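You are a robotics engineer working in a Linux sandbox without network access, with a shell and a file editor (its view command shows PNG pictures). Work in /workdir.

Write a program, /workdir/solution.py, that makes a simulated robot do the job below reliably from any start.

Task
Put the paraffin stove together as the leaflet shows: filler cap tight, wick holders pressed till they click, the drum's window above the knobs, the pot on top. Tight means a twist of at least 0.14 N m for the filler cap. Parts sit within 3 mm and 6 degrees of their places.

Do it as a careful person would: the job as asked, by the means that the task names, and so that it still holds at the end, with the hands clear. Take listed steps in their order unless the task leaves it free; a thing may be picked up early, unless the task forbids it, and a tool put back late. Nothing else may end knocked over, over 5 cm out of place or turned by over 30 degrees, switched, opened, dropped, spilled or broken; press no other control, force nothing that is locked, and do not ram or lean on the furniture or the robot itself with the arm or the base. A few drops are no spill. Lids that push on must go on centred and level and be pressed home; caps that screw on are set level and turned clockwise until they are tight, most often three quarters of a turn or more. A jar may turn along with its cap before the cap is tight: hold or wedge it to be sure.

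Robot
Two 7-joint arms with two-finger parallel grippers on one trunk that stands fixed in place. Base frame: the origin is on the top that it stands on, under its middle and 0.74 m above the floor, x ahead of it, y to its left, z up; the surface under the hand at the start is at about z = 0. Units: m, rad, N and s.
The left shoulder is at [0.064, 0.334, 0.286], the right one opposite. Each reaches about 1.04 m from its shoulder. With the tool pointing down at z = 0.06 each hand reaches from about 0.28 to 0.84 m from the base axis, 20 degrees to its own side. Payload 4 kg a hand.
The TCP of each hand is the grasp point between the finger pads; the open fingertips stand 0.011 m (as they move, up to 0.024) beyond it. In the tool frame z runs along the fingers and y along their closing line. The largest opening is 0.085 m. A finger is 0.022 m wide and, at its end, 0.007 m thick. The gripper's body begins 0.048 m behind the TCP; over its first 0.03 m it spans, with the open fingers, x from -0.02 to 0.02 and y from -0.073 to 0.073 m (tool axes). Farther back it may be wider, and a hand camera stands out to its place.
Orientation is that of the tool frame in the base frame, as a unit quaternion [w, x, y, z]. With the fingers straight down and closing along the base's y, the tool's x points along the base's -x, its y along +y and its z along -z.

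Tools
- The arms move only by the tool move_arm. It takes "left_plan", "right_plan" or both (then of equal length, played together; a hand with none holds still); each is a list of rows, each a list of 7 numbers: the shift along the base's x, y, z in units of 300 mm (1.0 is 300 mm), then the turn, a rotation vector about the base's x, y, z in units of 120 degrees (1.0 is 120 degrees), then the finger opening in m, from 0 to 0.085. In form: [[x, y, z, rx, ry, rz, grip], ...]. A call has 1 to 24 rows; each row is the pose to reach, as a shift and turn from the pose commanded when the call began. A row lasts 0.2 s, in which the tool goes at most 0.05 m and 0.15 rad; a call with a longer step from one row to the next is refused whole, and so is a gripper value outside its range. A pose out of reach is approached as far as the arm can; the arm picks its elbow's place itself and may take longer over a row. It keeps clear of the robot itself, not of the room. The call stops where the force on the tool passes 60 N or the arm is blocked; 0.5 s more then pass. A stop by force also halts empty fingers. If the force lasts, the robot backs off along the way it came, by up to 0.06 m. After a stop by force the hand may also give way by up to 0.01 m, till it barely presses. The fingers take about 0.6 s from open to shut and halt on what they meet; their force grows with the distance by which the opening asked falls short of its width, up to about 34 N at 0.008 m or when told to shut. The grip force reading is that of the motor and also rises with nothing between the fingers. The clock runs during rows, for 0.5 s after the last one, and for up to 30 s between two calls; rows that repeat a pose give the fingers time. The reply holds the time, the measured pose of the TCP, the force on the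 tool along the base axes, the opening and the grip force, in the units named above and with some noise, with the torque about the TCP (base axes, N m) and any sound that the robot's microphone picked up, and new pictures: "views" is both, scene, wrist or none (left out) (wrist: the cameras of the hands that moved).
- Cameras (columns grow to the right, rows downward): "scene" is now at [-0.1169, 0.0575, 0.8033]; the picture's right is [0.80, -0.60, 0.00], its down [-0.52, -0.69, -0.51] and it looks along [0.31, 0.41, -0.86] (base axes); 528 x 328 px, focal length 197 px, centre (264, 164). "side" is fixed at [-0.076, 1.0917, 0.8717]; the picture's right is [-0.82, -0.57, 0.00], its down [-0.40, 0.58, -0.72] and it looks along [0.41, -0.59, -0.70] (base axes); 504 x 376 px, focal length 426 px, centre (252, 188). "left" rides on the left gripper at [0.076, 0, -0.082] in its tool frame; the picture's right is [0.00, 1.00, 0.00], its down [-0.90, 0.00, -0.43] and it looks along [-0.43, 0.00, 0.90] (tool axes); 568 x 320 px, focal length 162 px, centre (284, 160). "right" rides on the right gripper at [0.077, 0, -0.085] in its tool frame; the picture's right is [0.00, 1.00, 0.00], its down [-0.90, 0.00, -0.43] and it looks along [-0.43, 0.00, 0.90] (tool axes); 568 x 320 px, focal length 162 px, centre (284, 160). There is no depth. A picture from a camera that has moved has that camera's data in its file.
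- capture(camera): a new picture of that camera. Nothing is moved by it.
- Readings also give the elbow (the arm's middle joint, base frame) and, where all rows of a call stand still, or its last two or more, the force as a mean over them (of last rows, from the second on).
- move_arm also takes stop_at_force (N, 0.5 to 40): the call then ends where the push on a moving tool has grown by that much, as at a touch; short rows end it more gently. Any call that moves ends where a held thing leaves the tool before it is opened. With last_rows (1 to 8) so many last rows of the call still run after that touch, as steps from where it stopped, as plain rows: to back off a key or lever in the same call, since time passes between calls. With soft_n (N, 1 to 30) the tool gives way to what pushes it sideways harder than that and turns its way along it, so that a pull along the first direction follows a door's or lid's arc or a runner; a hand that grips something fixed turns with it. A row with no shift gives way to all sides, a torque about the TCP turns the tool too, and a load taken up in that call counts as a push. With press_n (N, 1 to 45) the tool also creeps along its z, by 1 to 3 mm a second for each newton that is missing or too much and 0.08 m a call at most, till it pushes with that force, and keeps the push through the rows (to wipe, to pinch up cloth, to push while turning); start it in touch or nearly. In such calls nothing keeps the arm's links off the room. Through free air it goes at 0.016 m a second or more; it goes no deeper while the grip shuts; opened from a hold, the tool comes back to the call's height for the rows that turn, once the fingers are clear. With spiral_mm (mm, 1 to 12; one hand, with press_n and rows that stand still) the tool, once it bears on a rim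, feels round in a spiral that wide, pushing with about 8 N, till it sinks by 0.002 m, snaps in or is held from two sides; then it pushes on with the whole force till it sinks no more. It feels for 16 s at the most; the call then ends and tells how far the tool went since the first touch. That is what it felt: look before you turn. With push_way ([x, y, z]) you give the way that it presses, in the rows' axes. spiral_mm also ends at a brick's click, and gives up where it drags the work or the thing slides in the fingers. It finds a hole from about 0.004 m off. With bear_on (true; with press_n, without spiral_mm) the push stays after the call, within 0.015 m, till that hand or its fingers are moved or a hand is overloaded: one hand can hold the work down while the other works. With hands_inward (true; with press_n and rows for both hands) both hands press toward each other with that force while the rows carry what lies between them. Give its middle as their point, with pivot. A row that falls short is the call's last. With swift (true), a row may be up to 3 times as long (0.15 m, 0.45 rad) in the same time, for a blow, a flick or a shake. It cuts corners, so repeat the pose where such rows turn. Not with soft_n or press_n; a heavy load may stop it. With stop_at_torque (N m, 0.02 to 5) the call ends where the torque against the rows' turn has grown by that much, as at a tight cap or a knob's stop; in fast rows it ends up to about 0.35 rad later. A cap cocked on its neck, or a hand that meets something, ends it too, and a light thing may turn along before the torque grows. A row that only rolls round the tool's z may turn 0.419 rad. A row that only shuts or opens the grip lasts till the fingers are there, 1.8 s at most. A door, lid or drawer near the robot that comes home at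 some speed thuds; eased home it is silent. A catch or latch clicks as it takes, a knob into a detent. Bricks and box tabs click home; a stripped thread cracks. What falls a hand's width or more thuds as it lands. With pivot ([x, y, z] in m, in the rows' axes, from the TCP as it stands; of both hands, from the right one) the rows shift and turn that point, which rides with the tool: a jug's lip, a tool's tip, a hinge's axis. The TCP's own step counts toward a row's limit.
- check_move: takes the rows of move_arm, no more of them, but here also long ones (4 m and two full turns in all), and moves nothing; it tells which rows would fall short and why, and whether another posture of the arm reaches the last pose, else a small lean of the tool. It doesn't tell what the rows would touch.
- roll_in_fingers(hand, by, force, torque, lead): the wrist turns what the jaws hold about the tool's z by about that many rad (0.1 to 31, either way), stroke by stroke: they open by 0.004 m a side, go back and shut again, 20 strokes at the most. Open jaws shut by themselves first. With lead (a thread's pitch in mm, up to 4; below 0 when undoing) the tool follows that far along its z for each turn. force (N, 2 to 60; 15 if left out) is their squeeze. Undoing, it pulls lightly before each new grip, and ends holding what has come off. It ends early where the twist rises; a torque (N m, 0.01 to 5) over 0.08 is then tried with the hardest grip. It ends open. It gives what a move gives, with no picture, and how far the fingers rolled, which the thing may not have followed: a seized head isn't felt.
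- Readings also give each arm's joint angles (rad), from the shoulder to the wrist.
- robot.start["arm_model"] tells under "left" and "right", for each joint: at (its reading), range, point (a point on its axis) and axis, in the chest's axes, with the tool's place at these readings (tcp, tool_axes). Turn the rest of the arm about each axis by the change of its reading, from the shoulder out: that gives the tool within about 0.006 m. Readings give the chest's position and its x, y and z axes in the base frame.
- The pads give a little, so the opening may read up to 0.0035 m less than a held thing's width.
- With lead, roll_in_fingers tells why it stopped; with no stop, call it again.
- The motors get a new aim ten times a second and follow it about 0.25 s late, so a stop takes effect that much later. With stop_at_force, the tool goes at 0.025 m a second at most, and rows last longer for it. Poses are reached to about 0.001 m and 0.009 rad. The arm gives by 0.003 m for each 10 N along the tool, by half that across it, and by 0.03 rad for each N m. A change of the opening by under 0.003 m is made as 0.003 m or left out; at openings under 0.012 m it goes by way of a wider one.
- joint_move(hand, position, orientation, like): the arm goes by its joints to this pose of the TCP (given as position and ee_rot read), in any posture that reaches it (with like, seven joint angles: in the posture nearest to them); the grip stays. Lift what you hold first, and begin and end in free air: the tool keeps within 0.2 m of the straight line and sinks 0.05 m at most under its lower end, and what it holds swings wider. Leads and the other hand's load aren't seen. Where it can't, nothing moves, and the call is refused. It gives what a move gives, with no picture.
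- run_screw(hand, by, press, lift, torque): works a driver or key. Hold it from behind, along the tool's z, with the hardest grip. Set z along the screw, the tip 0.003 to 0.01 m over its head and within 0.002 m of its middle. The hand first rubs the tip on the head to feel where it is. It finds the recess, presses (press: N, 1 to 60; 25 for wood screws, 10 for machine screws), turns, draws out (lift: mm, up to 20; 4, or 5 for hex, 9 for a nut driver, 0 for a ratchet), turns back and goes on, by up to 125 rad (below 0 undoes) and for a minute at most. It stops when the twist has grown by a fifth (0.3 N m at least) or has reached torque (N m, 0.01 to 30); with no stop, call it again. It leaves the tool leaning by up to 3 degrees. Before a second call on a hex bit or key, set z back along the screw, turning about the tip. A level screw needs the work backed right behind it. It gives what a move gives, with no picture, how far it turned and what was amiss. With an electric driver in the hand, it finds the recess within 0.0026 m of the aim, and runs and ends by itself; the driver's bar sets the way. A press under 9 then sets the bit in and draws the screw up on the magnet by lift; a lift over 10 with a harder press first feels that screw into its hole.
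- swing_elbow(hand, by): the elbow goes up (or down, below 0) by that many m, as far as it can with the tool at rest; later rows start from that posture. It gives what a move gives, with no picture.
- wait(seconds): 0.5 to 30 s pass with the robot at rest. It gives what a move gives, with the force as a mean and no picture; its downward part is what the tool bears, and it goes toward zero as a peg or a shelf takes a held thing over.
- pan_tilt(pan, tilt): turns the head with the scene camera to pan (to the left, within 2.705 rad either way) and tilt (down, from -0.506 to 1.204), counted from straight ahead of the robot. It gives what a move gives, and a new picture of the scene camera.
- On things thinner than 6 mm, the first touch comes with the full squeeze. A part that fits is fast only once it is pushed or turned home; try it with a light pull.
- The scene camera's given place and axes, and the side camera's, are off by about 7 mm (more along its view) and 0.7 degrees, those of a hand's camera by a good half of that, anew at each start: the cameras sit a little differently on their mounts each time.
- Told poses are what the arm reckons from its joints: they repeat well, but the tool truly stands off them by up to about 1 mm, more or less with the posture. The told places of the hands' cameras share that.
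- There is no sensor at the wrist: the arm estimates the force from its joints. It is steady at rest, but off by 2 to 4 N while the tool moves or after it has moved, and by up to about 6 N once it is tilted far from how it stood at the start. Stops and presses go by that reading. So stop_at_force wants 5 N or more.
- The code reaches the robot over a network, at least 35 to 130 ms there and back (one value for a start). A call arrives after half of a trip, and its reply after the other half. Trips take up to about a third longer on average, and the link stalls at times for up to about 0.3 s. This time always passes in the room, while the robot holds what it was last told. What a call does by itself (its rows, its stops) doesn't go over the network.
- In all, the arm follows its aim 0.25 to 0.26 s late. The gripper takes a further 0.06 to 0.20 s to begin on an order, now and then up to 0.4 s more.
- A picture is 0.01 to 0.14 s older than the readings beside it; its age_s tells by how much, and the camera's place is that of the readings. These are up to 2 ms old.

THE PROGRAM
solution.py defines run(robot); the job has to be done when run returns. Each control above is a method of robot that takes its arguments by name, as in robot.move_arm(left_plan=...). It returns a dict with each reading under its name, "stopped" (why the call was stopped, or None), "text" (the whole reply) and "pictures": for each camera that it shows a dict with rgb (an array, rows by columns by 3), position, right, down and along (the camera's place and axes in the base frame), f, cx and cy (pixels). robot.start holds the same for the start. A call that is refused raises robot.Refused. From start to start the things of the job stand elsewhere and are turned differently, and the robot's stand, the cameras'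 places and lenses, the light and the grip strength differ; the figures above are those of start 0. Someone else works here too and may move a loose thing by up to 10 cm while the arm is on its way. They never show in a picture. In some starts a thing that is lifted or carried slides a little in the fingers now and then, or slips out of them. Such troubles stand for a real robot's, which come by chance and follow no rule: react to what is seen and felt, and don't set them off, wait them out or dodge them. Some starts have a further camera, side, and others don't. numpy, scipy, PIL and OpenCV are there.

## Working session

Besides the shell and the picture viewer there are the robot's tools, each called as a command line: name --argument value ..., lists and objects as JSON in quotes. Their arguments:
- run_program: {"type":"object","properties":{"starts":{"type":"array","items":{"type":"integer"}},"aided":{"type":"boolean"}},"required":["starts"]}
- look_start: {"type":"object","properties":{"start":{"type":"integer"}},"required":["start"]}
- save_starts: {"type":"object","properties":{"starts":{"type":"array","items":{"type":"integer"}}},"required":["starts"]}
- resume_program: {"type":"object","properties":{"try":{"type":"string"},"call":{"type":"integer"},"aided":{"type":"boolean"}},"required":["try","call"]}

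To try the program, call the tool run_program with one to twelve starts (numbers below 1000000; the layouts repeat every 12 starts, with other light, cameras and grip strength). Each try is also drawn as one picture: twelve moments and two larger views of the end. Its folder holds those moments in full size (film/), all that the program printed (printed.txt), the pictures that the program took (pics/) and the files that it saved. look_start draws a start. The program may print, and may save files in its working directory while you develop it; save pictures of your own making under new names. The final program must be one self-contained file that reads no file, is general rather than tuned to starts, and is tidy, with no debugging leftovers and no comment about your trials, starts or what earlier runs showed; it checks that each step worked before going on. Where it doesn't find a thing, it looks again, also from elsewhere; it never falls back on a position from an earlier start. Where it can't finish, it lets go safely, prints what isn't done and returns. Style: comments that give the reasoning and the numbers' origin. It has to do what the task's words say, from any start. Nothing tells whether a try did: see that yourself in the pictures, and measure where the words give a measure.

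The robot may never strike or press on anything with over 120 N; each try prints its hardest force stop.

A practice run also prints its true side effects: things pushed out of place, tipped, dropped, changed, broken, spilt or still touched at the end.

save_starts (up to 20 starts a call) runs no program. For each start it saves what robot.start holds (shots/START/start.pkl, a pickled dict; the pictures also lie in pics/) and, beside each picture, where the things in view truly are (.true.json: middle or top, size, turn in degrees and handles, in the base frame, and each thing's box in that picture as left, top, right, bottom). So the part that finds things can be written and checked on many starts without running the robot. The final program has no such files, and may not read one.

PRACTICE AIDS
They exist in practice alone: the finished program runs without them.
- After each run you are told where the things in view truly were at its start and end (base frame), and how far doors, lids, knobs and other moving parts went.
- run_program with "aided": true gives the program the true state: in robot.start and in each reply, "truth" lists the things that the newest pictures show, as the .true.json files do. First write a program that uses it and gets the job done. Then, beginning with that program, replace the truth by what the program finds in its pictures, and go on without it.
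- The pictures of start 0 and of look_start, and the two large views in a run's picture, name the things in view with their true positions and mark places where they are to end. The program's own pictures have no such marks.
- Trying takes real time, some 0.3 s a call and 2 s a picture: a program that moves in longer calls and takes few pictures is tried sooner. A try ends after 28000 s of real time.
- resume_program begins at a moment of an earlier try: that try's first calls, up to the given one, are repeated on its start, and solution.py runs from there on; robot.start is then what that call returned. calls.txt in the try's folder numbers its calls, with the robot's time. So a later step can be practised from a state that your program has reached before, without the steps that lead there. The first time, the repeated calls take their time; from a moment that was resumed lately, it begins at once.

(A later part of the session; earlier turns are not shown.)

```bash
cd /workdir; python3 -c "
import json,glob
for s in range(12):
    d={}
    for f in glob.glob(f'shots/{s}/pics/*.true.json'):
        j=json.load(open(f))
        if isinstance(j,dict): j=j.get('things',j)
        for t in j:
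            d[json.dumps({k:v for k,v in t.items() if k!='box'})]=1
    print('---',s)
    for k in sorted(d): print(k)
"
```

```text
--- 0
{"name": "filler cap", "centre": [0.26, 0.031, 0.017], "size": [0.033, 0.033, 0.021], "yaw": -93.0, "tilt": 0, "foot_top_z": [0.006, 0.027]}
{"name": "flame cap", "centre": [0.303, 0.086, 0.034], "size": [0.041, 0.041, 0.055], "yaw": -93.0, "tilt": 0, "foot_top_z": [0.006, 0.061]}
{"name": "flame cap", "centre": [0.307, 0.156, 0.034], "size": [0.041, 0.041, 0.055], "yaw": -93.0, "tilt": 0, "foot_top_z": [0.006, 0.061]}
{"name": "flame cap", "centre": [0.311, 0.225, 0.034], "size": [0.041, 0.041, 0.055], "yaw": -93.0, "tilt": 0, "foot_top_z": [0.006, 0.061]}
{"name": "pot grate", "centre": [0.291, 0.737, 0.017], "size": [0.144, 0.144, 0.022], "yaw": -88.0, "tilt": 0, "foot_top_z": [0.006, 0.028]}
{"name": "right stove tray", "centre": [0.361, 0.129, 0.007], "size": [0.28, 0.35, 0.014], "yaw": -93.0, "tilt": 0, "foot_top_z": [0.0, 0.014]}
{"name": "stone dizi pot", "centre": [0.405, 0.108, 0.06], "size": [0.078, 0.078, 0.108], "yaw": -93.0, "tilt": 0, "foot_top_z": [0.006, 0.114]}
{"name": "stove drum", "centre": [0.426, 0.844, 0.061], "size": [0.14, 0.14, 0.11], "yaw": -38.0, "tilt": 0, "foot_top_z": [0.006, 0.116]}
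{"name": "stove leaflet", "centre": [0.662, 0.355, 0.133], "size": [0.42, 0.193, 0.265], "yaw": -89.0, "tilt": 0, "foot_top_z": [0.0, 0.265]}
{"name": "stove tank", "centre": [0.342, 0.464, 0.039], "size": [0.25, 0.191, 0.078], "yaw": -102.0, "tilt": 0, "foot_top_z": [0.0, 0.078]}
{"name": "wick holder", "centre": [0.229, 0.09, 0.024], "size": [0.041, 0.039, 0.036], "yaw": -93.0, "tilt": 0, "foot_top_z": [0.006, 0.042]}
{"name": "wick holder", "centre": [0.232, 0.16, 0.024], "size": [0.041, 0.039, 0.036], "yaw": -93.0, "tilt": 0, "foot_top_z": [0.006, 0.042]}
{"name": "wick holder", "centre": [0.236, 0.229, 0.024], "size": [0.041, 0.039, 0.036], "yaw": -93.0, "tilt": 0, "foot_top_z": [0.006, 0.042]}
{"name": "yellow t-shirt", "centre": [0.201, -0.159, 0.033], "corners": [[0.228, -0.265, 0.008], [0.324, -0.161, 0.002], [0.128, -0.053, 0.007], [0.097, -0.145, 0.001]], "top_z": 0.117, "own_corners": [[0.137, -0.154, 0.001], [0.175, -0.164, 0.001], [0.226, -0.252, 0.001], [0.151, -0.08, 0.001]], "lies_open": 0.22, "neck": [0.298, -0.175, 0.002]}
--- 1
{"name": "filler cap", "centre": [0.264, 0.021, 0.017], "size": [0.033, 0.033, 0.021], "yaw": -89.0, "tilt": 0, "foot_top_z": [0.006, 0.027]}
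{"name": "flame cap", "centre": [0.301, 0.219, 0.034], "size": [0.041, 0.041, 0.055], "yaw": -89.0, "tilt": 0, "foot_top_z": [0.006, 0.061]}
{"name": "flame cap", "centre": [0.302, 0.149, 0.034], "size": [0.041, 0.041, 0.055], "yaw": -89.0, "tilt": 0, "foot_top_z": [0.006, 0.061]}
{"name": "flame cap", "centre": [0.303, 0.079, 0.034], "size": [0.041, 0.041, 0.055], "yaw": -89.0, "tilt": 0, "foot_top_z": [0.006, 0.061]}
{"name": "left stove tray", "centre": [0.351, 0.785, 0.007], "size": [0.28, 0.35, 0.014], "yaw": -83.0, "tilt": 0, "foot_top_z": [0.0, 0.014]}
{"name": "pot grate", "centre": [0.268, 0.723, 0.017], "size": [0.144, 0.144, 0.022], "yaw": -83.0, "tilt": 0, "foot_top_z": [0.006, 0.028]}
{"name": "right stove tray", "centre": [0.358, 0.126, 0.007], "size": [0.28, 0.35, 0.014], "yaw": -89.0, "tilt": 0, "foot_top_z": [0.0, 0.014]}
{"name": "stone dizi pot", "centre": [0.403, 0.108, 0.06], "size": [0.078, 0.078, 0.108], "yaw": -89.0, "tilt": 0, "foot_top_z": [0.006, 0.114]}
{"name": "stove drum", "centre": [0.392, 0.842, 0.061], "size": [0.14, 0.14, 0.11], "yaw": -33.0, "tilt": 0, "foot_top_z": [0.006, 0.116]}
{"name": "stove leaflet", "centre": [0.66, 0.4, 0.133], "size": [0.42, 0.193, 0.265], "yaw": -91.0, "tilt": 0, "foot_top_z": [0.0, 0.265]}
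{"name": "stove tank", "centre": [0.307, 0.464, 0.039], "size": [0.25, 0.191, 0.078], "yaw": -95.0, "tilt": 0, "foot_top_z": [0.0, 0.078]}
{"name": "wick holder", "centre": [0.226, 0.218, 0.024], "size": [0.041, 0.039, 0.036], "yaw": -89.0, "tilt": 0, "foot_top_z": [0.006, 0.042]}
{"name": "wick holder", "centre": [0.227, 0.148, 0.024], "size": [0.041, 0.039, 0.036], "yaw": -89.0, "tilt": 0, "foot_top_z": [0.006, 0.042]}
{"name": "wick holder", "centre": [0.228, 0.078, 0.024], "size": [0.041, 0.039, 0.036], "yaw": -89.0, "tilt": 0, "foot_top_z": [0.006, 0.042]}
{"name": "yellow t-shirt", "centre": [0.201, -0.159, 0.033], "corners": [[0.228, -0.265, 0.008], [0.324, -0.161, 0.002], [0.128, -0.053, 0.007], [0.097, -0.145, 0.001]], "top_z": 0.117, "own_corners": [[0.137, -0.154, 0.001], [0.175, -0.164, 0.001], [0.226, -0.252, 0.001], [0.151, -0.08, 0.001]], "lies_open": 0.22, "neck": [0.298, -0.175, 0.002]}
--- 2
{"name": "filler cap", "centre": [0.226, -0.421, 0.017], "size": [0.033, 0.033, 0.021], "yaw": -92.0, "tilt": 0, "foot_top_z": [0.006, 0.027]}
{"name": "flame cap", "centre": [0.268, -0.365, 0.034], "size": [0.041, 0.041, 0.055], "yaw": -92.0, "tilt": 0, "foot_top_z": [0.006, 0.061]}
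{"name": "flame cap", "centre": [0.27, -0.295, 0.034], "size": [0.041, 0.041, 0.055], "yaw": -92.0, "tilt": 0, "foot_top_z": [0.006, 0.061]}
{"name": "flame cap", "centre": [0.273, -0.226, 0.034], "size": [0.041, 0.041, 0.055], "yaw": -92.0, "tilt": 0, "foot_top_z": [0.006, 0.061]}
{"name": "pot grate", "centre": [0.232, 0.313, 0.017], "size": [0.144, 0.144, 0.022], "yaw": -94.0, "tilt": 0, "foot_top_z": [0.006, 0.028]}
{"name": "right stove tray", "centre": [0.325, -0.32, 0.007], "size": [0.28, 0.35, 0.014], "yaw": -92.0, "tilt": 0, "foot_top_z": [0.0, 0.014]}
{"name": "stone dizi pot", "centre": [0.369, -0.341, 0.06], "size": [0.078, 0.078, 0.108], "yaw": -92.0, "tilt": 0, "foot_top_z": [0.006, 0.114]}
{"name": "stove drum", "centre": [0.378, 0.405, 0.061], "size": [0.14, 0.14, 0.11], "yaw": -44.0, "tilt": 0, "foot_top_z": [0.006, 0.116]}
{"name": "stove leaflet", "centre": [0.629, -0.036, 0.133], "size": [0.42, 0.193, 0.265], "yaw": -90.0, "tilt": 0, "foot_top_z": [0.0, 0.265]}
{"name": "stove tank", "centre": [0.266, 0.004, 0.039], "size": [0.25, 0.191, 0.078], "yaw": -106.0, "tilt": 0, "foot_top_z": [0.0, 0.078]}
{"name": "wick holder", "centre": [0.193, -0.362, 0.024], "size": [0.041, 0.039, 0.036], "yaw": -92.0, "tilt": 0, "foot_top_z": [0.006, 0.042]}
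{"name": "wick holder", "centre": [0.196, -0.293, 0.024], "size": [0.041, 0.039, 0.036], "yaw": -92.0, "tilt": 0, "foot_top_z": [0.006, 0.042]}
{"name": "wick holder", "centre": [0.198, -0.223, 0.024], "size": [0.041, 0.039, 0.036], "yaw": -92.0, "tilt": 0, "foot_top_z": [0.006, 0.042]}
{"name": "yellow t-shirt", "centre": [0.152, -0.609, 0.033], "corners": [[0.178, -0.715, 0.008], [0.274, -0.611, 0.002], [0.078, -0.503, 0.007], [0.047, -0.595, 0.001]], "top_z": 0.117, "own_corners": [[0.087, -0.604, 0.001], [0.125, -0.613, 0.001], [0.176, -0.702, 0.001], [0.102, -0.53, 0.001]], "lies_open": 0.22, "neck": [0.248, -0.625, 0.002]}
--- 3
{"name": "filler cap", "centre": [0.266, 0.03, 0.017], "size": [0.033, 0.033, 0.021], "yaw": -94.0, "tilt": 0, "foot_top_z": [0.006, 0.027]}
{"name": "flame cap", "centre": [0.309, 0.085, 0.034], "size": [0.041, 0.041, 0.055], "yaw": -94.0, "tilt": 0, "foot_top_z": [0.006, 0.061]}
{"name": "flame cap", "centre": [0.314, 0.154, 0.034], "size": [0.041, 0.041, 0.055], "yaw": -94.0, "tilt": 0, "foot_top_z": [0.006, 0.061]}
{"name": "flame cap", "centre": [0.318, 0.224, 0.034], "size": [0.041, 0.041, 0.055], "yaw": -94.0, "tilt": 0, "foot_top_z": [0.006, 0.061]}
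{"name": "left stove tray", "centre": [0.374, 0.794, 0.007], "size": [0.28, 0.35, 0.014], "yaw": -95.0, "tilt": 0, "foot_top_z": [0.0, 0.014]}
{"name": "pot grate", "centre": [0.28, 0.751, 0.017], "size": [0.144, 0.144, 0.022], "yaw": -95.0, "tilt": 0, "foot_top_z": [0.006, 0.028]}
{"name": "right stove tray", "centre": [0.367, 0.128, 0.007], "size": [0.28, 0.35, 0.014], "yaw": -94.0, "tilt": 0, "foot_top_z": [0.0, 0.014]}
{"name": "stone dizi pot", "centre": [0.411, 0.106, 0.06], "size": [0.078, 0.078, 0.108], "yaw": -94.0, "tilt": 0, "foot_top_z": [0.006, 0.114]}
{"name": "stove drum", "centre": [0.427, 0.841, 0.061], "size": [0.14, 0.14, 0.11], "yaw": -45.0, "tilt": 0, "foot_top_z": [0.006, 0.116]}
{"name": "stove leaflet", "centre": [0.679, 0.406, 0.133], "size": [0.42, 0.193, 0.265], "yaw": -92.0, "tilt": 0, "foot_top_z": [0.0, 0.265]}
{"name": "stove tank", "centre": [0.351, 0.467, 0.039], "size": [0.25, 0.191, 0.078], "yaw": -80.0, "tilt": 0, "foot_top_z": [0.0, 0.078]}
{"name": "wick holder", "centre": [0.234, 0.089, 0.024], "size": [0.041, 0.039, 0.036], "yaw": -94.0, "tilt": 0, "foot_top_z": [0.006, 0.042]}
{"name": "wick holder", "centre": [0.239, 0.159, 0.024], "size": [0.041, 0.039, 0.036], "yaw": -94.0, "tilt": 0, "foot_top_z": [0.006, 0.042]}
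{"name": "wick holder", "centre": [0.243, 0.229, 0.024], "size": [0.041, 0.039, 0.036], "yaw": -94.0, "tilt": 0, "foot_top_z": [0.006, 0.042]}
{"name": "yellow t-shirt", "centre": [0.201, -0.159, 0.033], "corners": [[0.228, -0.265, 0.008], [0.324, -0.161, 0.002], [0.128, -0.053, 0.007], [0.097, -0.145, 0.001]], "top_z": 0.117, "own_corners": [[0.137, -0.154, 0.001], [0.175, -0.164, 0.001], [0.226, -0.252, 0.001], [0.151, -0.08, 0.001]], "lies_open": 0.22, "neck": [0.298, -0.175, 0.002]}
--- 4
{"name": "filler cap", "centre": [0.096, 0.071, 0.017], "size": [0.033, 0.033, 0.021], "yaw": -179.0, "tilt": 0, "foot_top_z": [0.006, 0.027]}
{"name": "flame cap", "centre": [0.155, 0.032, 0.034], "size": [0.041, 0.041, 0.055], "yaw": -179.0, "tilt": 0, "foot_top_z": [0.006, 0.061]}
{"name": "flame cap", "centre": [0.224, 0.034, 0.034], "size": [0.041, 0.041, 0.055], "yaw": -179.0, "tilt": 0, "foot_top_z": [0.006, 0.061]}
{"name": "flame cap", "centre": [0.294, 0.035, 0.034], "size": [0.041, 0.041, 0.055], "yaw": -179.0, "tilt": 0, "foot_top_z": [0.006, 0.061]}
{"name": "pot grate", "centre": [0.814, 0.038, 0.017], "size": [0.144, 0.144, 0.022], "yaw": 167.0, "tilt": 0, "foot_top_z": [0.006, 0.028]}
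{"name": "right stove tray", "centre": [0.202, -0.022, 0.007], "size": [0.28, 0.35, 0.014], "yaw": -179.0, "tilt": 0, "foot_top_z": [0.0, 0.014]}
{"name": "stone dizi pot", "centre": [0.185, -0.067, 0.06], "size": [0.078, 0.078, 0.108], "yaw": -179.0, "tilt": 0, "foot_top_z": [0.006, 0.114]}
{"name": "stove drum", "centre": [0.884, -0.12, 0.061], "size": [0.14, 0.14, 0.11], "yaw": -143.0, "tilt": 0, "foot_top_z": [0.006, 0.116]}
{"name": "stove leaflet", "centre": [0.41, -0.328, 0.133], "size": [0.42, 0.193, 0.265], "yaw": -180.0, "tilt": 0, "foot_top_z": [0.0, 0.265]}
{"name": "stove tank", "centre": [0.51, 0.004, 0.039], "size": [0.25, 0.191, 0.078], "yaw": 169.0, "tilt": 0, "foot_top_z": [0.0, 0.078]}
{"name": "wick holder", "centre": [0.153, 0.107, 0.024], "size": [0.041, 0.039, 0.036], "yaw": -179.0, "tilt": 0, "foot_top_z": [0.006, 0.042]}
{"name": "wick holder", "centre": [0.223, 0.108, 0.024], "size": [0.041, 0.039, 0.036], "yaw": -179.0, "tilt": 0, "foot_top_z": [0.006, 0.042]}
{"name": "wick holder", "centre": [0.293, 0.11, 0.024], "size": [0.041, 0.039, 0.036], "yaw": -179.0, "tilt": 0, "foot_top_z": [0.006, 0.042]}
--- 5
{"name": "filler cap", "centre": [0.25, -0.02, 0.017], "size": [0.033, 0.033, 0.021], "yaw": -93.0, "tilt": 0, "foot_top_z": [0.006, 0.027]}
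{"name": "flame cap", "centre": [0.293, 0.035, 0.034], "size": [0.041, 0.041, 0.055], "yaw": -93.0, "tilt": 0, "foot_top_z": [0.006, 0.061]}
{"name": "flame cap", "centre": [0.297, 0.105, 0.034], "size": [0.041, 0.041, 0.055], "yaw": -93.0, "tilt": 0, "foot_top_z": [0.006, 0.061]}
{"name": "flame cap", "centre": [0.302, 0.175, 0.034], "size": [0.041, 0.041, 0.055], "yaw": -93.0, "tilt": 0, "foot_top_z": [0.006, 0.061]}
{"name": "left stove tray", "centre": [0.364, 0.733, 0.007], "size": [0.28, 0.35, 0.014], "yaw": -86.0, "tilt": 0, "foot_top_z": [0.0, 0.014]}
{"name": "pot grate", "centre": [0.278, 0.676, 0.017], "size": [0.144, 0.144, 0.022], "yaw": -86.0, "tilt": 0, "foot_top_z": [0.006, 0.028]}
{"name": "right stove tray", "centre": [0.351, 0.079, 0.007], "size": [0.28, 0.35, 0.014], "yaw": -93.0, "tilt": 0, "foot_top_z": [0.0, 0.014]}
{"name": "stone dizi pot", "centre": [0.395, 0.057, 0.06], "size": [0.078, 0.078, 0.108], "yaw": -93.0, "tilt": 0, "foot_top_z": [0.006, 0.114]}
{"name": "stove drum", "centre": [0.409, 0.788, 0.061], "size": [0.14, 0.14, 0.11], "yaw": -36.0, "tilt": 0, "foot_top_z": [0.006, 0.116]}
{"name": "stove leaflet", "centre": [0.659, 0.352, 0.133], "size": [0.42, 0.193, 0.265], "yaw": -88.0, "tilt": 0, "foot_top_z": [0.0, 0.265]}
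{"name": "stove tank", "centre": [0.31, 0.429, 0.039], "size": [0.25, 0.191, 0.078], "yaw": -92.0, "tilt": 0, "foot_top_z": [0.0, 0.078]}
{"name": "wick holder", "centre": [0.218, 0.04, 0.024], "size": [0.041, 0.039, 0.036], "yaw": -93.0, "tilt": 0, "foot_top_z": [0.006, 0.042]}
{"name": "wick holder", "centre": [0.223, 0.109, 0.024], "size": [0.041, 0.039, 0.036], "yaw": -93.0, "tilt": 0, "foot_top_z": [0.006, 0.042]}
{"name": "wick holder", "centre": [0.227, 0.179, 0.024], "size": [0.041, 0.039, 0.036], "yaw": -93.0, "tilt": 0, "foot_top_z": [0.006, 0.042]}
{"name": "yellow t-shirt", "centre": [0.201, -0.209, 0.033], "corners": [[0.228, -0.315, 0.008], [0.324, -0.211, 0.002], [0.128, -0.103, 0.007], [0.097, -0.195, 0.001]], "top_z": 0.117, "own_corners": [[0.137, -0.204, 0.001], [0.175, -0.214, 0.001], [0.226, -0.302, 0.001], [0.151, -0.13, 0.001]], "lies_open": 0.22, "neck": [0.298, -0.225, 0.002]}
--- 6
{"name": "filler cap", "centre": [0.277, 0.019, 0.017], "size": [0.033, 0.033, 0.021], "yaw": -87.0, "tilt": 0, "foot_top_z": [0.006, 0.027]}
{"name": "flame cap", "centre": [0.307, 0.218, 0.034], "size": [0.041, 0.041, 0.055], "yaw": -87.0, "tilt": 0, "foot_top_z": [0.006, 0.061]}
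{"name": "flame cap", "centre": [0.311, 0.148, 0.034], "size": [0.041, 0.041, 0.055], "yaw": -87.0, "tilt": 0, "foot_top_z": [0.006, 0.061]}
{"name": "flame cap", "centre": [0.314, 0.078, 0.034], "size": [0.041, 0.041, 0.055], "yaw": -87.0, "tilt": 0, "foot_top_z": [0.006, 0.061]}
{"name": "left stove tray", "centre": [0.403, 0.774, 0.007], "size": [0.28, 0.35, 0.014], "yaw": -93.0, "tilt": 0, "foot_top_z": [0.0, 0.014]}
{"name": "pot grate", "centre": [0.311, 0.727, 0.017], "size": [0.144, 0.144, 0.022], "yaw": -93.0, "tilt": 0, "foot_top_z": [0.006, 0.028]}
{"name": "right stove tray", "centre": [0.367, 0.128, 0.007], "size": [0.28, 0.35, 0.014], "yaw": -87.0, "tilt": 0, "foot_top_z": [0.0, 0.014]}
{"name": "stone dizi pot", "centre": [0.413, 0.111, 0.06], "size": [0.078, 0.078, 0.108], "yaw": -87.0, "tilt": 0, "foot_top_z": [0.006, 0.114]}
{"name": "stove drum", "centre": [0.453, 0.824, 0.061], "size": [0.14, 0.14, 0.11], "yaw": -43.0, "tilt": 0, "foot_top_z": [0.006, 0.116]}
{"name": "stove leaflet", "centre": [0.666, 0.396, 0.133], "size": [0.42, 0.193, 0.265], "yaw": -91.0, "tilt": 0, "foot_top_z": [0.0, 0.265]}
{"name": "stove tank", "centre": [0.301, 0.457, 0.039], "size": [0.25, 0.191, 0.078], "yaw": -80.0, "tilt": 0, "foot_top_z": [0.0, 0.078]}
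{"name": "wick holder", "centre": [0.232, 0.214, 0.024], "size": [0.041, 0.039, 0.036], "yaw": -87.0, "tilt": 0, "foot_top_z": [0.006, 0.042]}
{"name": "wick holder", "centre": [0.236, 0.144, 0.024], "size": [0.041, 0.039, 0.036], "yaw": -87.0, "tilt": 0, "foot_top_z": [0.006, 0.042]}
{"name": "wick holder", "centre": [0.239, 0.075, 0.024], "size": [0.041, 0.039, 0.036], "yaw": -87.0, "tilt": 0, "foot_top_z": [0.006, 0.042]}
{"name": "yellow t-shirt", "centre": [0.201, -0.159, 0.033], "corners": [[0.228, -0.265, 0.008], [0.324, -0.161, 0.002], [0.128, -0.053, 0.007], [0.097, -0.145, 0.001]], "top_z": 0.117, "own_corners": [[0.137, -0.154, 0.001], [0.175, -0.164, 0.001], [0.226, -0.252, 0.001], [0.151, -0.08, 0.001]], "lies_open": 0.22, "neck": [0.298, -0.175, 0.002]}
--- 7
{"name": "filler cap", "centre": [0.215, -0.424, 0.017], "size": [0.033, 0.033, 0.021], "yaw": -94.0, "tilt": 0, "foot_top_z": [0.006, 0.027]}
{"name": "flame cap", "centre": [0.259, -0.369, 0.034], "size": [0.041, 0.041, 0.055], "yaw": -94.0, "tilt": 0, "foot_top_z": [0.006, 0.061]}
{"name": "flame cap", "centre": [0.264, -0.3, 0.034], "size": [0.041, 0.041, 0.055], "yaw": -94.0, "tilt": 0, "foot_top_z": [0.006, 0.061]}
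{"name": "flame cap", "centre": [0.269, -0.23, 0.034], "size": [0.041, 0.041, 0.055], "yaw": -94.0, "tilt": 0, "foot_top_z": [0.006, 0.061]}
{"name": "pot grate", "centre": [0.221, 0.295, 0.017], "size": [0.144, 0.144, 0.022], "yaw": -86.0, "tilt": 0, "foot_top_z": [0.006, 0.028]}
{"name": "right stove tray", "centre": [0.317, -0.327, 0.007], "size": [0.28, 0.35, 0.014], "yaw": -94.0, "tilt": 0, "foot_top_z": [0.0, 0.014]}
{"name": "stone dizi pot", "centre": [0.361, -0.349, 0.06], "size": [0.078, 0.078, 0.108], "yaw": -94.0, "tilt": 0, "foot_top_z": [0.006, 0.114]}
{"name": "stove drum", "centre": [0.351, 0.409, 0.061], "size": [0.14, 0.14, 0.11], "yaw": -36.0, "tilt": 0, "foot_top_z": [0.006, 0.116]}
{"name": "stove leaflet", "centre": [0.624, -0.072, 0.133], "size": [0.42, 0.193, 0.265], "yaw": -90.0, "tilt": 0, "foot_top_z": [0.0, 0.265]}
{"name": "stove tank", "centre": [0.242, 0.008, 0.039], "size": [0.25, 0.191, 0.078], "yaw": -63.0, "tilt": 0, "foot_top_z": [0.0, 0.078]}
{"name": "wick holder", "centre": [0.184, -0.364, 0.024], "size": [0.041, 0.039, 0.036], "yaw": -94.0, "tilt": 0, "foot_top_z": [0.006, 0.042]}
{"name": "wick holder", "centre": [0.189, -0.294, 0.024], "size": [0.041, 0.039, 0.036], "yaw": -94.0, "tilt": 0, "foot_top_z": [0.006, 0.042]}
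{"name": "wick holder", "centre": [0.194, -0.225, 0.024], "size": [0.041, 0.039, 0.036], "yaw": -94.0, "tilt": 0, "foot_top_z": [0.006, 0.042]}
{"name": "yellow t-shirt", "centre": [0.151, -0.609, 0.033], "corners": [[0.178, -0.715, 0.008], [0.273, -0.611, 0.002], [0.078, -0.503, 0.007], [0.047, -0.595, 0.001]], "top_z": 0.117, "own_corners": [[0.087, -0.604, 0.001], [0.125, -0.614, 0.001], [0.176, -0.702, 0.001], [0.101, -0.53, 0.001]], "lies_open": 0.22, "neck": [0.248, -0.625, 0.002]}
--- 8
{"name": "filler cap", "centre": [0.25, 0.031, 0.017], "size": [0.033, 0.033, 0.021], "yaw": -96.0, "tilt": 0, "foot_top_z": [0.006, 0.027]}
{"name": "flame cap", "centre": [0.295, 0.084, 0.034], "size": [0.041, 0.041, 0.055], "yaw": -96.0, "tilt": 0, "foot_top_z": [0.006, 0.061]}
{"name": "flame cap", "centre": [0.302, 0.154, 0.034], "size": [0.041, 0.041, 0.055], "yaw": -96.0, "tilt": 0, "foot_top_z": [0.006, 0.061]}
{"name": "flame cap", "centre": [0.309, 0.223, 0.034], "size": [0.041, 0.041, 0.055], "yaw": -96.0, "tilt": 0, "foot_top_z": [0.006, 0.061]}
{"name": "left stove tray", "centre": [0.368, 0.806, 0.007], "size": [0.28, 0.35, 0.014], "yaw": -78.0, "tilt": 0, "foot_top_z": [0.0, 0.014]}
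{"name": "pot grate", "centre": [0.291, 0.737, 0.017], "size": [0.144, 0.144, 0.022], "yaw": -78.0, "tilt": 0, "foot_top_z": [0.006, 0.028]}
{"name": "right stove tray", "centre": [0.354, 0.125, 0.007], "size": [0.28, 0.35, 0.014], "yaw": -96.0, "tilt": 0, "foot_top_z": [0.0, 0.014]}
{"name": "stone dizi pot", "centre": [0.397, 0.102, 0.06], "size": [0.078, 0.078, 0.108], "yaw": -96.0, "tilt": 0, "foot_top_z": [0.006, 0.114]}
{"name": "stove drum", "centre": [0.403, 0.867, 0.061], "size": [0.14, 0.14, 0.11], "yaw": -28.0, "tilt": 0, "foot_top_z": [0.006, 0.116]}
{"name": "stove leaflet", "centre": [0.673, 0.355, 0.133], "size": [0.42, 0.193, 0.265], "yaw": -89.0, "tilt": 0, "foot_top_z": [0.0, 0.265]}
{"name": "stove tank", "centre": [0.359, 0.449, 0.039], "size": [0.25, 0.191, 0.078], "yaw": -83.0, "tilt": 0, "foot_top_z": [0.0, 0.078]}
{"name": "wick holder", "centre": [0.22, 0.091, 0.024], "size": [0.041, 0.039, 0.036], "yaw": -96.0, "tilt": 0, "foot_top_z": [0.006, 0.042]}
{"name": "wick holder", "centre": [0.227, 0.161, 0.024], "size": [0.041, 0.039, 0.036], "yaw": -96.0, "tilt": 0, "foot_top_z": [0.006, 0.042]}
{"name": "wick holder", "centre": [0.234, 0.23, 0.024], "size": [0.041, 0.039, 0.036], "yaw": -96.0, "tilt": 0, "foot_top_z": [0.006, 0.042]}
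{"name": "yellow t-shirt", "centre": [0.202, -0.159, 0.033], "corners": [[0.228, -0.265, 0.008], [0.324, -0.161, 0.002], [0.128, -0.053, 0.007], [0.097, -0.145, 0.001]], "top_z": 0.117, "own_corners": [[0.137, -0.154, 0.001], [0.175, -0.163, 0.001], [0.226, -0.252, 0.001], [0.152, -0.08, 0.001]], "lies_open": 0.22, "neck": [0.298, -0.175, 0.002]}
--- 9
{"name": "filler cap", "centre": [0.259, 0.033, 0.017], "size": [0.033, 0.033, 0.021], "yaw": -93.0, "tilt": 0, "foot_top_z": [0.006, 0.027]}
{"name": "flame cap", "centre": [0.302, 0.089, 0.034], "size": [0.041, 0.041, 0.055], "yaw": -93.0, "tilt": 0, "foot_top_z": [0.006, 0.061]}
{"name": "flame cap", "centre": [0.306, 0.158, 0.034], "size": [0.041, 0.041, 0.055], "yaw": -93.0, "tilt": 0, "foot_top_z": [0.006, 0.061]}
{"name": "flame cap", "centre": [0.31, 0.228, 0.034], "size": [0.041, 0.041, 0.055], "yaw": -93.0, "tilt": 0, "foot_top_z": [0.006, 0.061]}
{"name": "pot grate", "centre": [0.267, 0.72, 0.017], "size": [0.144, 0.144, 0.022], "yaw": -91.0, "tilt": 0, "foot_top_z": [0.006, 0.028]}
{"name": "right stove tray", "centre": [0.36, 0.132, 0.007], "size": [0.28, 0.35, 0.014], "yaw": -93.0, "tilt": 0, "foot_top_z": [0.0, 0.014]}
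{"name": "stone dizi pot", "centre": [0.404, 0.111, 0.06], "size": [0.078, 0.078, 0.108], "yaw": -93.0, "tilt": 0, "foot_top_z": [0.006, 0.114]}
{"name": "stove drum", "centre": [0.407, 0.821, 0.061], "size": [0.14, 0.14, 0.11], "yaw": -41.0, "tilt": 0, "foot_top_z": [0.006, 0.116]}
{"name": "stove leaflet", "centre": [0.676, 0.413, 0.133], "size": [0.42, 0.193, 0.265], "yaw": -93.0, "tilt": 0, "foot_top_z": [0.0, 0.265]}
{"name": "stove tank", "centre": [0.342, 0.458, 0.039], "size": [0.25, 0.191, 0.078], "yaw": -86.0, "tilt": 0, "foot_top_z": [0.0, 0.078]}
{"name": "wick holder", "centre": [0.228, 0.092, 0.024], "size": [0.041, 0.039, 0.036], "yaw": -93.0, "tilt": 0, "foot_top_z": [0.006, 0.042]}
{"name": "wick holder", "centre": [0.231, 0.162, 0.024], "size": [0.041, 0.039, 0.036], "yaw": -93.0, "tilt": 0, "foot_top_z": [0.006, 0.042]}
{"name": "wick holder", "centre": [0.235, 0.232, 0.024], "size": [0.041, 0.039, 0.036], "yaw": -93.0, "tilt": 0, "foot_top_z": [0.006, 0.042]}
{"name": "yellow t-shirt", "centre": [0.201, -0.159, 0.033], "corners": [[0.228, -0.265, 0.008], [0.324, -0.161, 0.002], [0.128, -0.053, 0.007], [0.097, -0.145, 0.001]], "top_z": 0.117, "own_corners": [[0.137, -0.154, 0.001], [0.175, -0.164, 0.001], [0.226, -0.252, 0.001], [0.151, -0.08, 0.001]], "lies_open": 0.22, "neck": [0.298, -0.175, 0.002]}
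--- 10
{"name": "filler cap", "centre": [0.217, 0.021, 0.017], "size": [0.033, 0.033, 0.021], "yaw": -89.0, "tilt": 0, "foot_top_z": [0.006, 0.027]}
{"name": "flame cap", "centre": [0.254, 0.218, 0.034], "size": [0.041, 0.041, 0.055], "yaw": -89.0, "tilt": 0, "foot_top_z": [0.006, 0.061]}
{"name": "flame cap", "centre": [0.255, 0.149, 0.034], "size": [0.041, 0.041, 0.055], "yaw": -89.0, "tilt": 0, "foot_top_z": [0.006, 0.061]}
{"name": "flame cap", "centre": [0.256, 0.079, 0.034], "size": [0.041, 0.041, 0.055], "yaw": -89.0, "tilt": 0, "foot_top_z": [0.006, 0.061]}
{"name": "left stove tray", "centre": [0.304, 0.802, 0.007], "size": [0.28, 0.35, 0.014], "yaw": -97.0, "tilt": 0, "foot_top_z": [0.0, 0.014]}
{"name": "pot grate", "centre": [0.208, 0.762, 0.017], "size": [0.144, 0.144, 0.022], "yaw": -97.0, "tilt": 0, "foot_top_z": [0.006, 0.028]}
{"name": "right stove tray", "centre": [0.31, 0.126, 0.007], "size": [0.28, 0.35, 0.014], "yaw": -89.0, "tilt": 0, "foot_top_z": [0.0, 0.014]}
{"name": "stone dizi pot", "centre": [0.356, 0.108, 0.06], "size": [0.078, 0.078, 0.108], "yaw": -89.0, "tilt": 0, "foot_top_z": [0.006, 0.114]}
{"name": "stove drum", "centre": [0.357, 0.849, 0.061], "size": [0.14, 0.14, 0.11], "yaw": -47.0, "tilt": 0, "foot_top_z": [0.006, 0.116]}
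{"name": "stove leaflet", "centre": [0.632, 0.4, 0.133], "size": [0.42, 0.193, 0.265], "yaw": -92.0, "tilt": 0, "foot_top_z": [0.0, 0.265]}
{"name": "stove tank", "centre": [0.241, 0.466, 0.039], "size": [0.25, 0.191, 0.078], "yaw": -94.0, "tilt": 0, "foot_top_z": [0.0, 0.078]}
{"name": "wick holder", "centre": [0.179, 0.217, 0.024], "size": [0.041, 0.039, 0.036], "yaw": -89.0, "tilt": 0, "foot_top_z": [0.006, 0.042]}
{"name": "wick holder", "centre": [0.18, 0.148, 0.024], "size": [0.041, 0.039, 0.036], "yaw": -89.0, "tilt": 0, "foot_top_z": [0.006, 0.042]}
{"name": "wick holder", "centre": [0.181, 0.078, 0.024], "size": [0.041, 0.039, 0.036], "yaw": -89.0, "tilt": 0, "foot_top_z": [0.006, 0.042]}
{"name": "yellow t-shirt", "centre": [0.151, -0.159, 0.033], "corners": [[0.178, -0.265, 0.008], [0.274, -0.161, 0.002], [0.078, -0.053, 0.007], [0.047, -0.145, 0.001]], "top_z": 0.117, "own_corners": [[0.087, -0.154, 0.001], [0.125, -0.164, 0.001], [0.176, -0.252, 0.001], [0.101, -0.08, 0.001]], "lies_open": 0.22, "neck": [0.248, -0.175, 0.002]}
--- 11
{"name": "filler cap", "centre": [0.205, -0.328, 0.017], "size": [0.033, 0.033, 0.021], "yaw": -96.0, "tilt": 0, "foot_top_z": [0.006, 0.027]}
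{"name": "flame cap", "centre": [0.25, -0.274, 0.034], "size": [0.041, 0.041, 0.055], "yaw": -96.0, "tilt": 0, "foot_top_z": [0.006, 0.061]}
{"name": "flame cap", "centre": [0.257, -0.205, 0.034], "size": [0.041, 0.041, 0.055], "yaw": -96.0, "tilt": 0, "foot_top_z": [0.006, 0.061]}
{"name": "flame cap", "centre": [0.264, -0.136, 0.034], "size": [0.041, 0.041, 0.055], "yaw": -96.0, "tilt": 0, "foot_top_z": [0.006, 0.061]}
{"name": "pot grate", "centre": [0.265, 0.395, 0.017], "size": [0.144, 0.144, 0.022], "yaw": -96.0, "tilt": 0, "foot_top_z": [0.006, 0.028]}
{"name": "right stove tray", "centre": [0.309, -0.233, 0.007], "size": [0.28, 0.35, 0.014], "yaw": -96.0, "tilt": 0, "foot_top_z": [0.0, 0.014]}
{"name": "stone dizi pot", "centre": [0.352, -0.256, 0.06], "size": [0.078, 0.078, 0.108], "yaw": -96.0, "tilt": 0, "foot_top_z": [0.006, 0.114]}
{"name": "stove drum", "centre": [0.412, 0.484, 0.061], "size": [0.14, 0.14, 0.11], "yaw": -46.0, "tilt": 0, "foot_top_z": [0.006, 0.116]}
{"name": "stove leaflet", "centre": [0.614, 0.05, 0.133], "size": [0.42, 0.193, 0.265], "yaw": -90.0, "tilt": 0, "foot_top_z": [0.0, 0.265]}
{"name": "stove tank", "centre": [0.261, 0.121, 0.039], "size": [0.25, 0.191, 0.078], "yaw": -82.0, "tilt": 0, "foot_top_z": [0.0, 0.078]}
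{"name": "wick holder", "centre": [0.175, -0.267, 0.024], "size": [0.041, 0.039, 0.036], "yaw": -96.0, "tilt": 0, "foot_top_z": [0.006, 0.042]}
{"name": "wick holder", "centre": [0.182, -0.198, 0.024], "size": [0.041, 0.039, 0.036], "yaw": -96.0, "tilt": 0, "foot_top_z": [0.006, 0.042]}
{"name": "wick holder", "centre": [0.189, -0.128, 0.024], "size": [0.041, 0.039, 0.036], "yaw": -96.0, "tilt": 0, "foot_top_z": [0.006, 0.042]}
```

```bash
cd /workdir; mkdir -p v; cat > mont.py <<'E'
import sys,cv2,numpy as np
def mont(files,out,cols=2,scale=1.0,crop=None,labels=True):
    ims=[]
    for f in files:
        im=cv2.imread(f) if isinstance(f,str) else f
        if im is None: im=np.zeros((10,10,3),np.uint8)
        if crop: im=im[crop[1]:crop[3],crop[0]:crop[2]]
        im=cv2.resize(im,None,fx=scale,fy=scale,interpolation=cv2.INTER_CUBIC)
        if labels and isinstance(f,str): cv2.putText(im,f[-28:],(3,14),0,0.45,(0,255,255),1)
        ims.append(im)
    h=max(i.shape[0] for i in ims); w=max(i.shape[1] for i in ims)
    rows=(len(ims)+cols-1)//cols
    M=np.zeros((rows*h,cols*w,3),np.uint8)
    for k,i in enumerate(ims):
        M[k//cols*h:k//cols*h+i.shape[0],k%cols*w:k%cols*w+i.shape[1]]=i
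    cv2.imwrite(out,M)
if __name__=='__main__':
    out,cols,scale=sys.argv[1],int(sys.argv[2]),float(sys.argv[3])
    fs=sys.argv[4:];crop=None
    if ',' in fs[0]: crop=[int(x) for x in fs[0].split(',')]; fs=fs[1:]
    mont(fs,out,cols,scale,crop)
E
python3 mont.py v/a.png 3 1.2 $(for s in 0 1 2 3 4 5 6 7 8 9 10 11; do echo shots/$s/pics/000_scene.png; done); python3 mont.py v/b.png 3 1.2 $(for s in 0 1 2 3 4 5 6 7 8 9 10 11; do echo shots/$s/pics/000_side.png; done)
python3 -c "
import pickle
for s in range(12):
    d=pickle.load(open(f'shots/{s}/start.pkl','rb'))
    print(s,[ (k,d[k]) for k in ['left_position','right_position','left_ee_rot','right_ee_rot','head pan, tilt','chest position']],[(c,p['f'],p['rgb'].shape) for c,p in d['pictures'].items()])
"
```

```text
0 [('left_position', [0.3959, 0.4338, 0.3071]), ('right_position', [0.3709, 0.064, 0.239]), ('left_ee_rot', [0.0, 0.001, 1.0, 0.0]), ('right_ee_rot', [0.0, 0.001, 1.0, 0.0]), ('head pan, tilt', [0.927, 1.033]), ('chest position', [-0.0001, -0.0001, 0.286])] [('scene', 197.4, (328, 528, 3)), ('right', 161.6, (320, 568, 3)), ('left', 161.6, (320, 568, 3)), ('side', 425.5, (376, 504, 3))]
1 [('left_position', [0.48, 0.5793, 0.2668]), ('right_position', [0.3749, 0.0313, 0.3382]), ('left_ee_rot', [0.0, 0.0, 1.0, 0.0]), ('right_ee_rot', [0.0, 0.001, 1.0, 0.0]), ('head pan, tilt', [0.583, 0.988]), ('chest position', [0.0002, 0.0001, 0.2859])] [('scene', 206.1, (328, 528, 3)), ('right', 161.6, (320, 568, 3)), ('left', 161.6, (320, 568, 3)), ('side', 516.5, (376, 504, 3))]
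2 [('left_position', [0.4558, -0.0611, 0.3686]), ('right_position', [0.4015, -0.4814, 0.3134]), ('left_ee_rot', [0.0, 0.0, 1.0, 0.001]), ('right_ee_rot', [0.0, 0.001, 1.0, 0.001]), ('head pan, tilt', [0.089, 0.913]), ('chest position', [-0.0001, 0.0001, 0.2857])] [('scene', 213.4, (328, 528, 3)), ('right', 161.6, (320, 568, 3)), ('left', 161.6, (320, 568, 3)), ('side', 516.5, (376, 504, 3))]
3 [('left_position', [0.4717, 0.5861, 0.2675]), ('right_position', [0.3744, 0.0373, 0.339]), ('left_ee_rot', [0.001, 0.001, 1.0, 0.0]), ('right_ee_rot', [0.0, 0.001, 1.0, 0.0]), ('head pan, tilt', [0.651, 0.995]), ('chest position', [0.0001, 0.0001, 0.2858])] [('scene', 236.4, (328, 528, 3)), ('right', 161.6, (320, 568, 3)), ('left', 161.6, (320, 568, 3)), ('side', 516.5, (376, 504, 3))]
4 [('left_position', [0.4317, 0.1572, 0.2961]), ('right_position', [0.4324, -0.156, 0.3039]), ('left_ee_rot', [0.0, 0.0, 1.0, -0.001]), ('right_ee_rot', [0.0, -0.001, 1.0, 0.0]), ('head pan, tilt', [-0.113, 1.016]), ('chest position', [0.0001, -0.0001, 0.2857])] [('scene', 228.3, (328, 528, 3)), ('right', 161.6, (320, 568, 3)), ('left', 161.6, (320, 568, 3)), ('side', 416.8, (376, 504, 3))]
5 [('left_position', [0.4566, 0.5978, 0.2888]), ('right_position', [0.3744, 0.0397, 0.2715]), ('left_ee_rot', [0.0, 0.001, 1.0, 0.0]), ('right_ee_rot', [0.001, 0.0, 1.0, 0.001]), ('head pan, tilt', [0.613, 1.063]), ('chest position', [-0.0001, -0.0001, 0.2858])] [('scene', 241.2, (328, 528, 3)), ('right', 161.6, (320, 568, 3)), ('left', 161.6, (320, 568, 3)), ('side', 456.8, (376, 504, 3))]
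6 [('left_position', [0.4223, 0.623, 0.2766]), ('right_position', [0.3748, 0.0332, 0.3244]), ('left_ee_rot', [0.0, 0.001, 1.0, 0.0]), ('right_ee_rot', [0.0, 0.001, 1.0, 0.001]), ('head pan, tilt', [0.85, 0.939]), ('chest position', [-0.0001, 0.0001, 0.2858])] [('scene', 250.3, (328, 528, 3)), ('right', 161.6, (320, 568, 3)), ('left', 161.6, (320, 568, 3)), ('side', 516.5, (376, 504, 3))]
7 [('left_position', [0.4592, -0.0178, 0.3691]), ('right_position', [0.4255, -0.4606, 0.3241]), ('left_ee_rot', [0.0, 0.001, 1.0, 0.0]), ('right_ee_rot', [-0.001, -0.002, 1.0, 0.0]), ('head pan, tilt', [-0.003, 1.131]), ('chest position', [-0.0001, -0.0001, 0.2857])] [('scene', 244.1, (328, 528, 3)), ('right', 161.6, (320, 568, 3)), ('left', 161.6, (320, 568, 3)), ('side', 516.5, (376, 504, 3))]
8 [('left_position', [0.3968, 0.5823, 0.3223]), ('right_position', [0.3753, 0.0259, 0.262]), ('left_ee_rot', [0.0, 0.0, 1.0, 0.0]), ('right_ee_rot', [0.0, -0.001, 1.0, 0.0]), ('head pan, tilt', [0.525, 0.853]), ('chest position', [0.0, -0.0, 0.2857])] [('scene', 207.6, (328, 528, 3)), ('right', 161.6, (320, 568, 3)), ('left', 161.6, (320, 568, 3)), ('side', 516.5, (376, 504, 3))]
9 [('left_position', [0.3438, 0.4817, 0.3636]), ('right_position', [0.4506, 0.0899, 0.2638]), ('left_ee_rot', [0.0, 0.0, 1.0, -0.001]), ('right_ee_rot', [-0.001, 0.001, 1.0, 0.0]), ('head pan, tilt', [0.602, 0.969]), ('chest position', [0.0, -0.0, 0.2858])] [('scene', 212.4, (328, 528, 3)), ('right', 161.6, (320, 568, 3)), ('left', 161.6, (320, 568, 3)), ('side', 469.0, (376, 504, 3))]
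10 [('left_position', [0.3655, 0.5097, 0.3303]), ('right_position', [0.3741, 0.0374, 0.3586]), ('left_ee_rot', [0.0, 0.001, 1.0, 0.0]), ('right_ee_rot', [0.0, 0.001, 1.0, 0.002]), ('head pan, tilt', [0.593, 1.093]), ('chest position', [-0.0, 0.0001, 0.2857])] [('scene', 240.9, (328, 528, 3)), ('right', 161.6, (320, 568, 3)), ('left', 161.6, (320, 568, 3)), ('side', 406.8, (376, 504, 3))]
11 [('left_position', [0.4351, 0.1496, 0.3466]), ('right_position', [0.4637, -0.2837, 0.3373]), ('left_ee_rot', [-0.001, -0.003, 1.0, -0.001]), ('right_ee_rot', [0.001, 0.001, 1.0, 0.0]), ('head pan, tilt', [0.098, 1.201]), ('chest position', [-0.0001, -0.0001, 0.2861])] [('scene', 217.0, (328, 528, 3)), ('right', 161.6, (320, 568, 3)), ('left', 161.6, (320, 568, 3)), ('side', 516.5, (376, 504, 3))]
```

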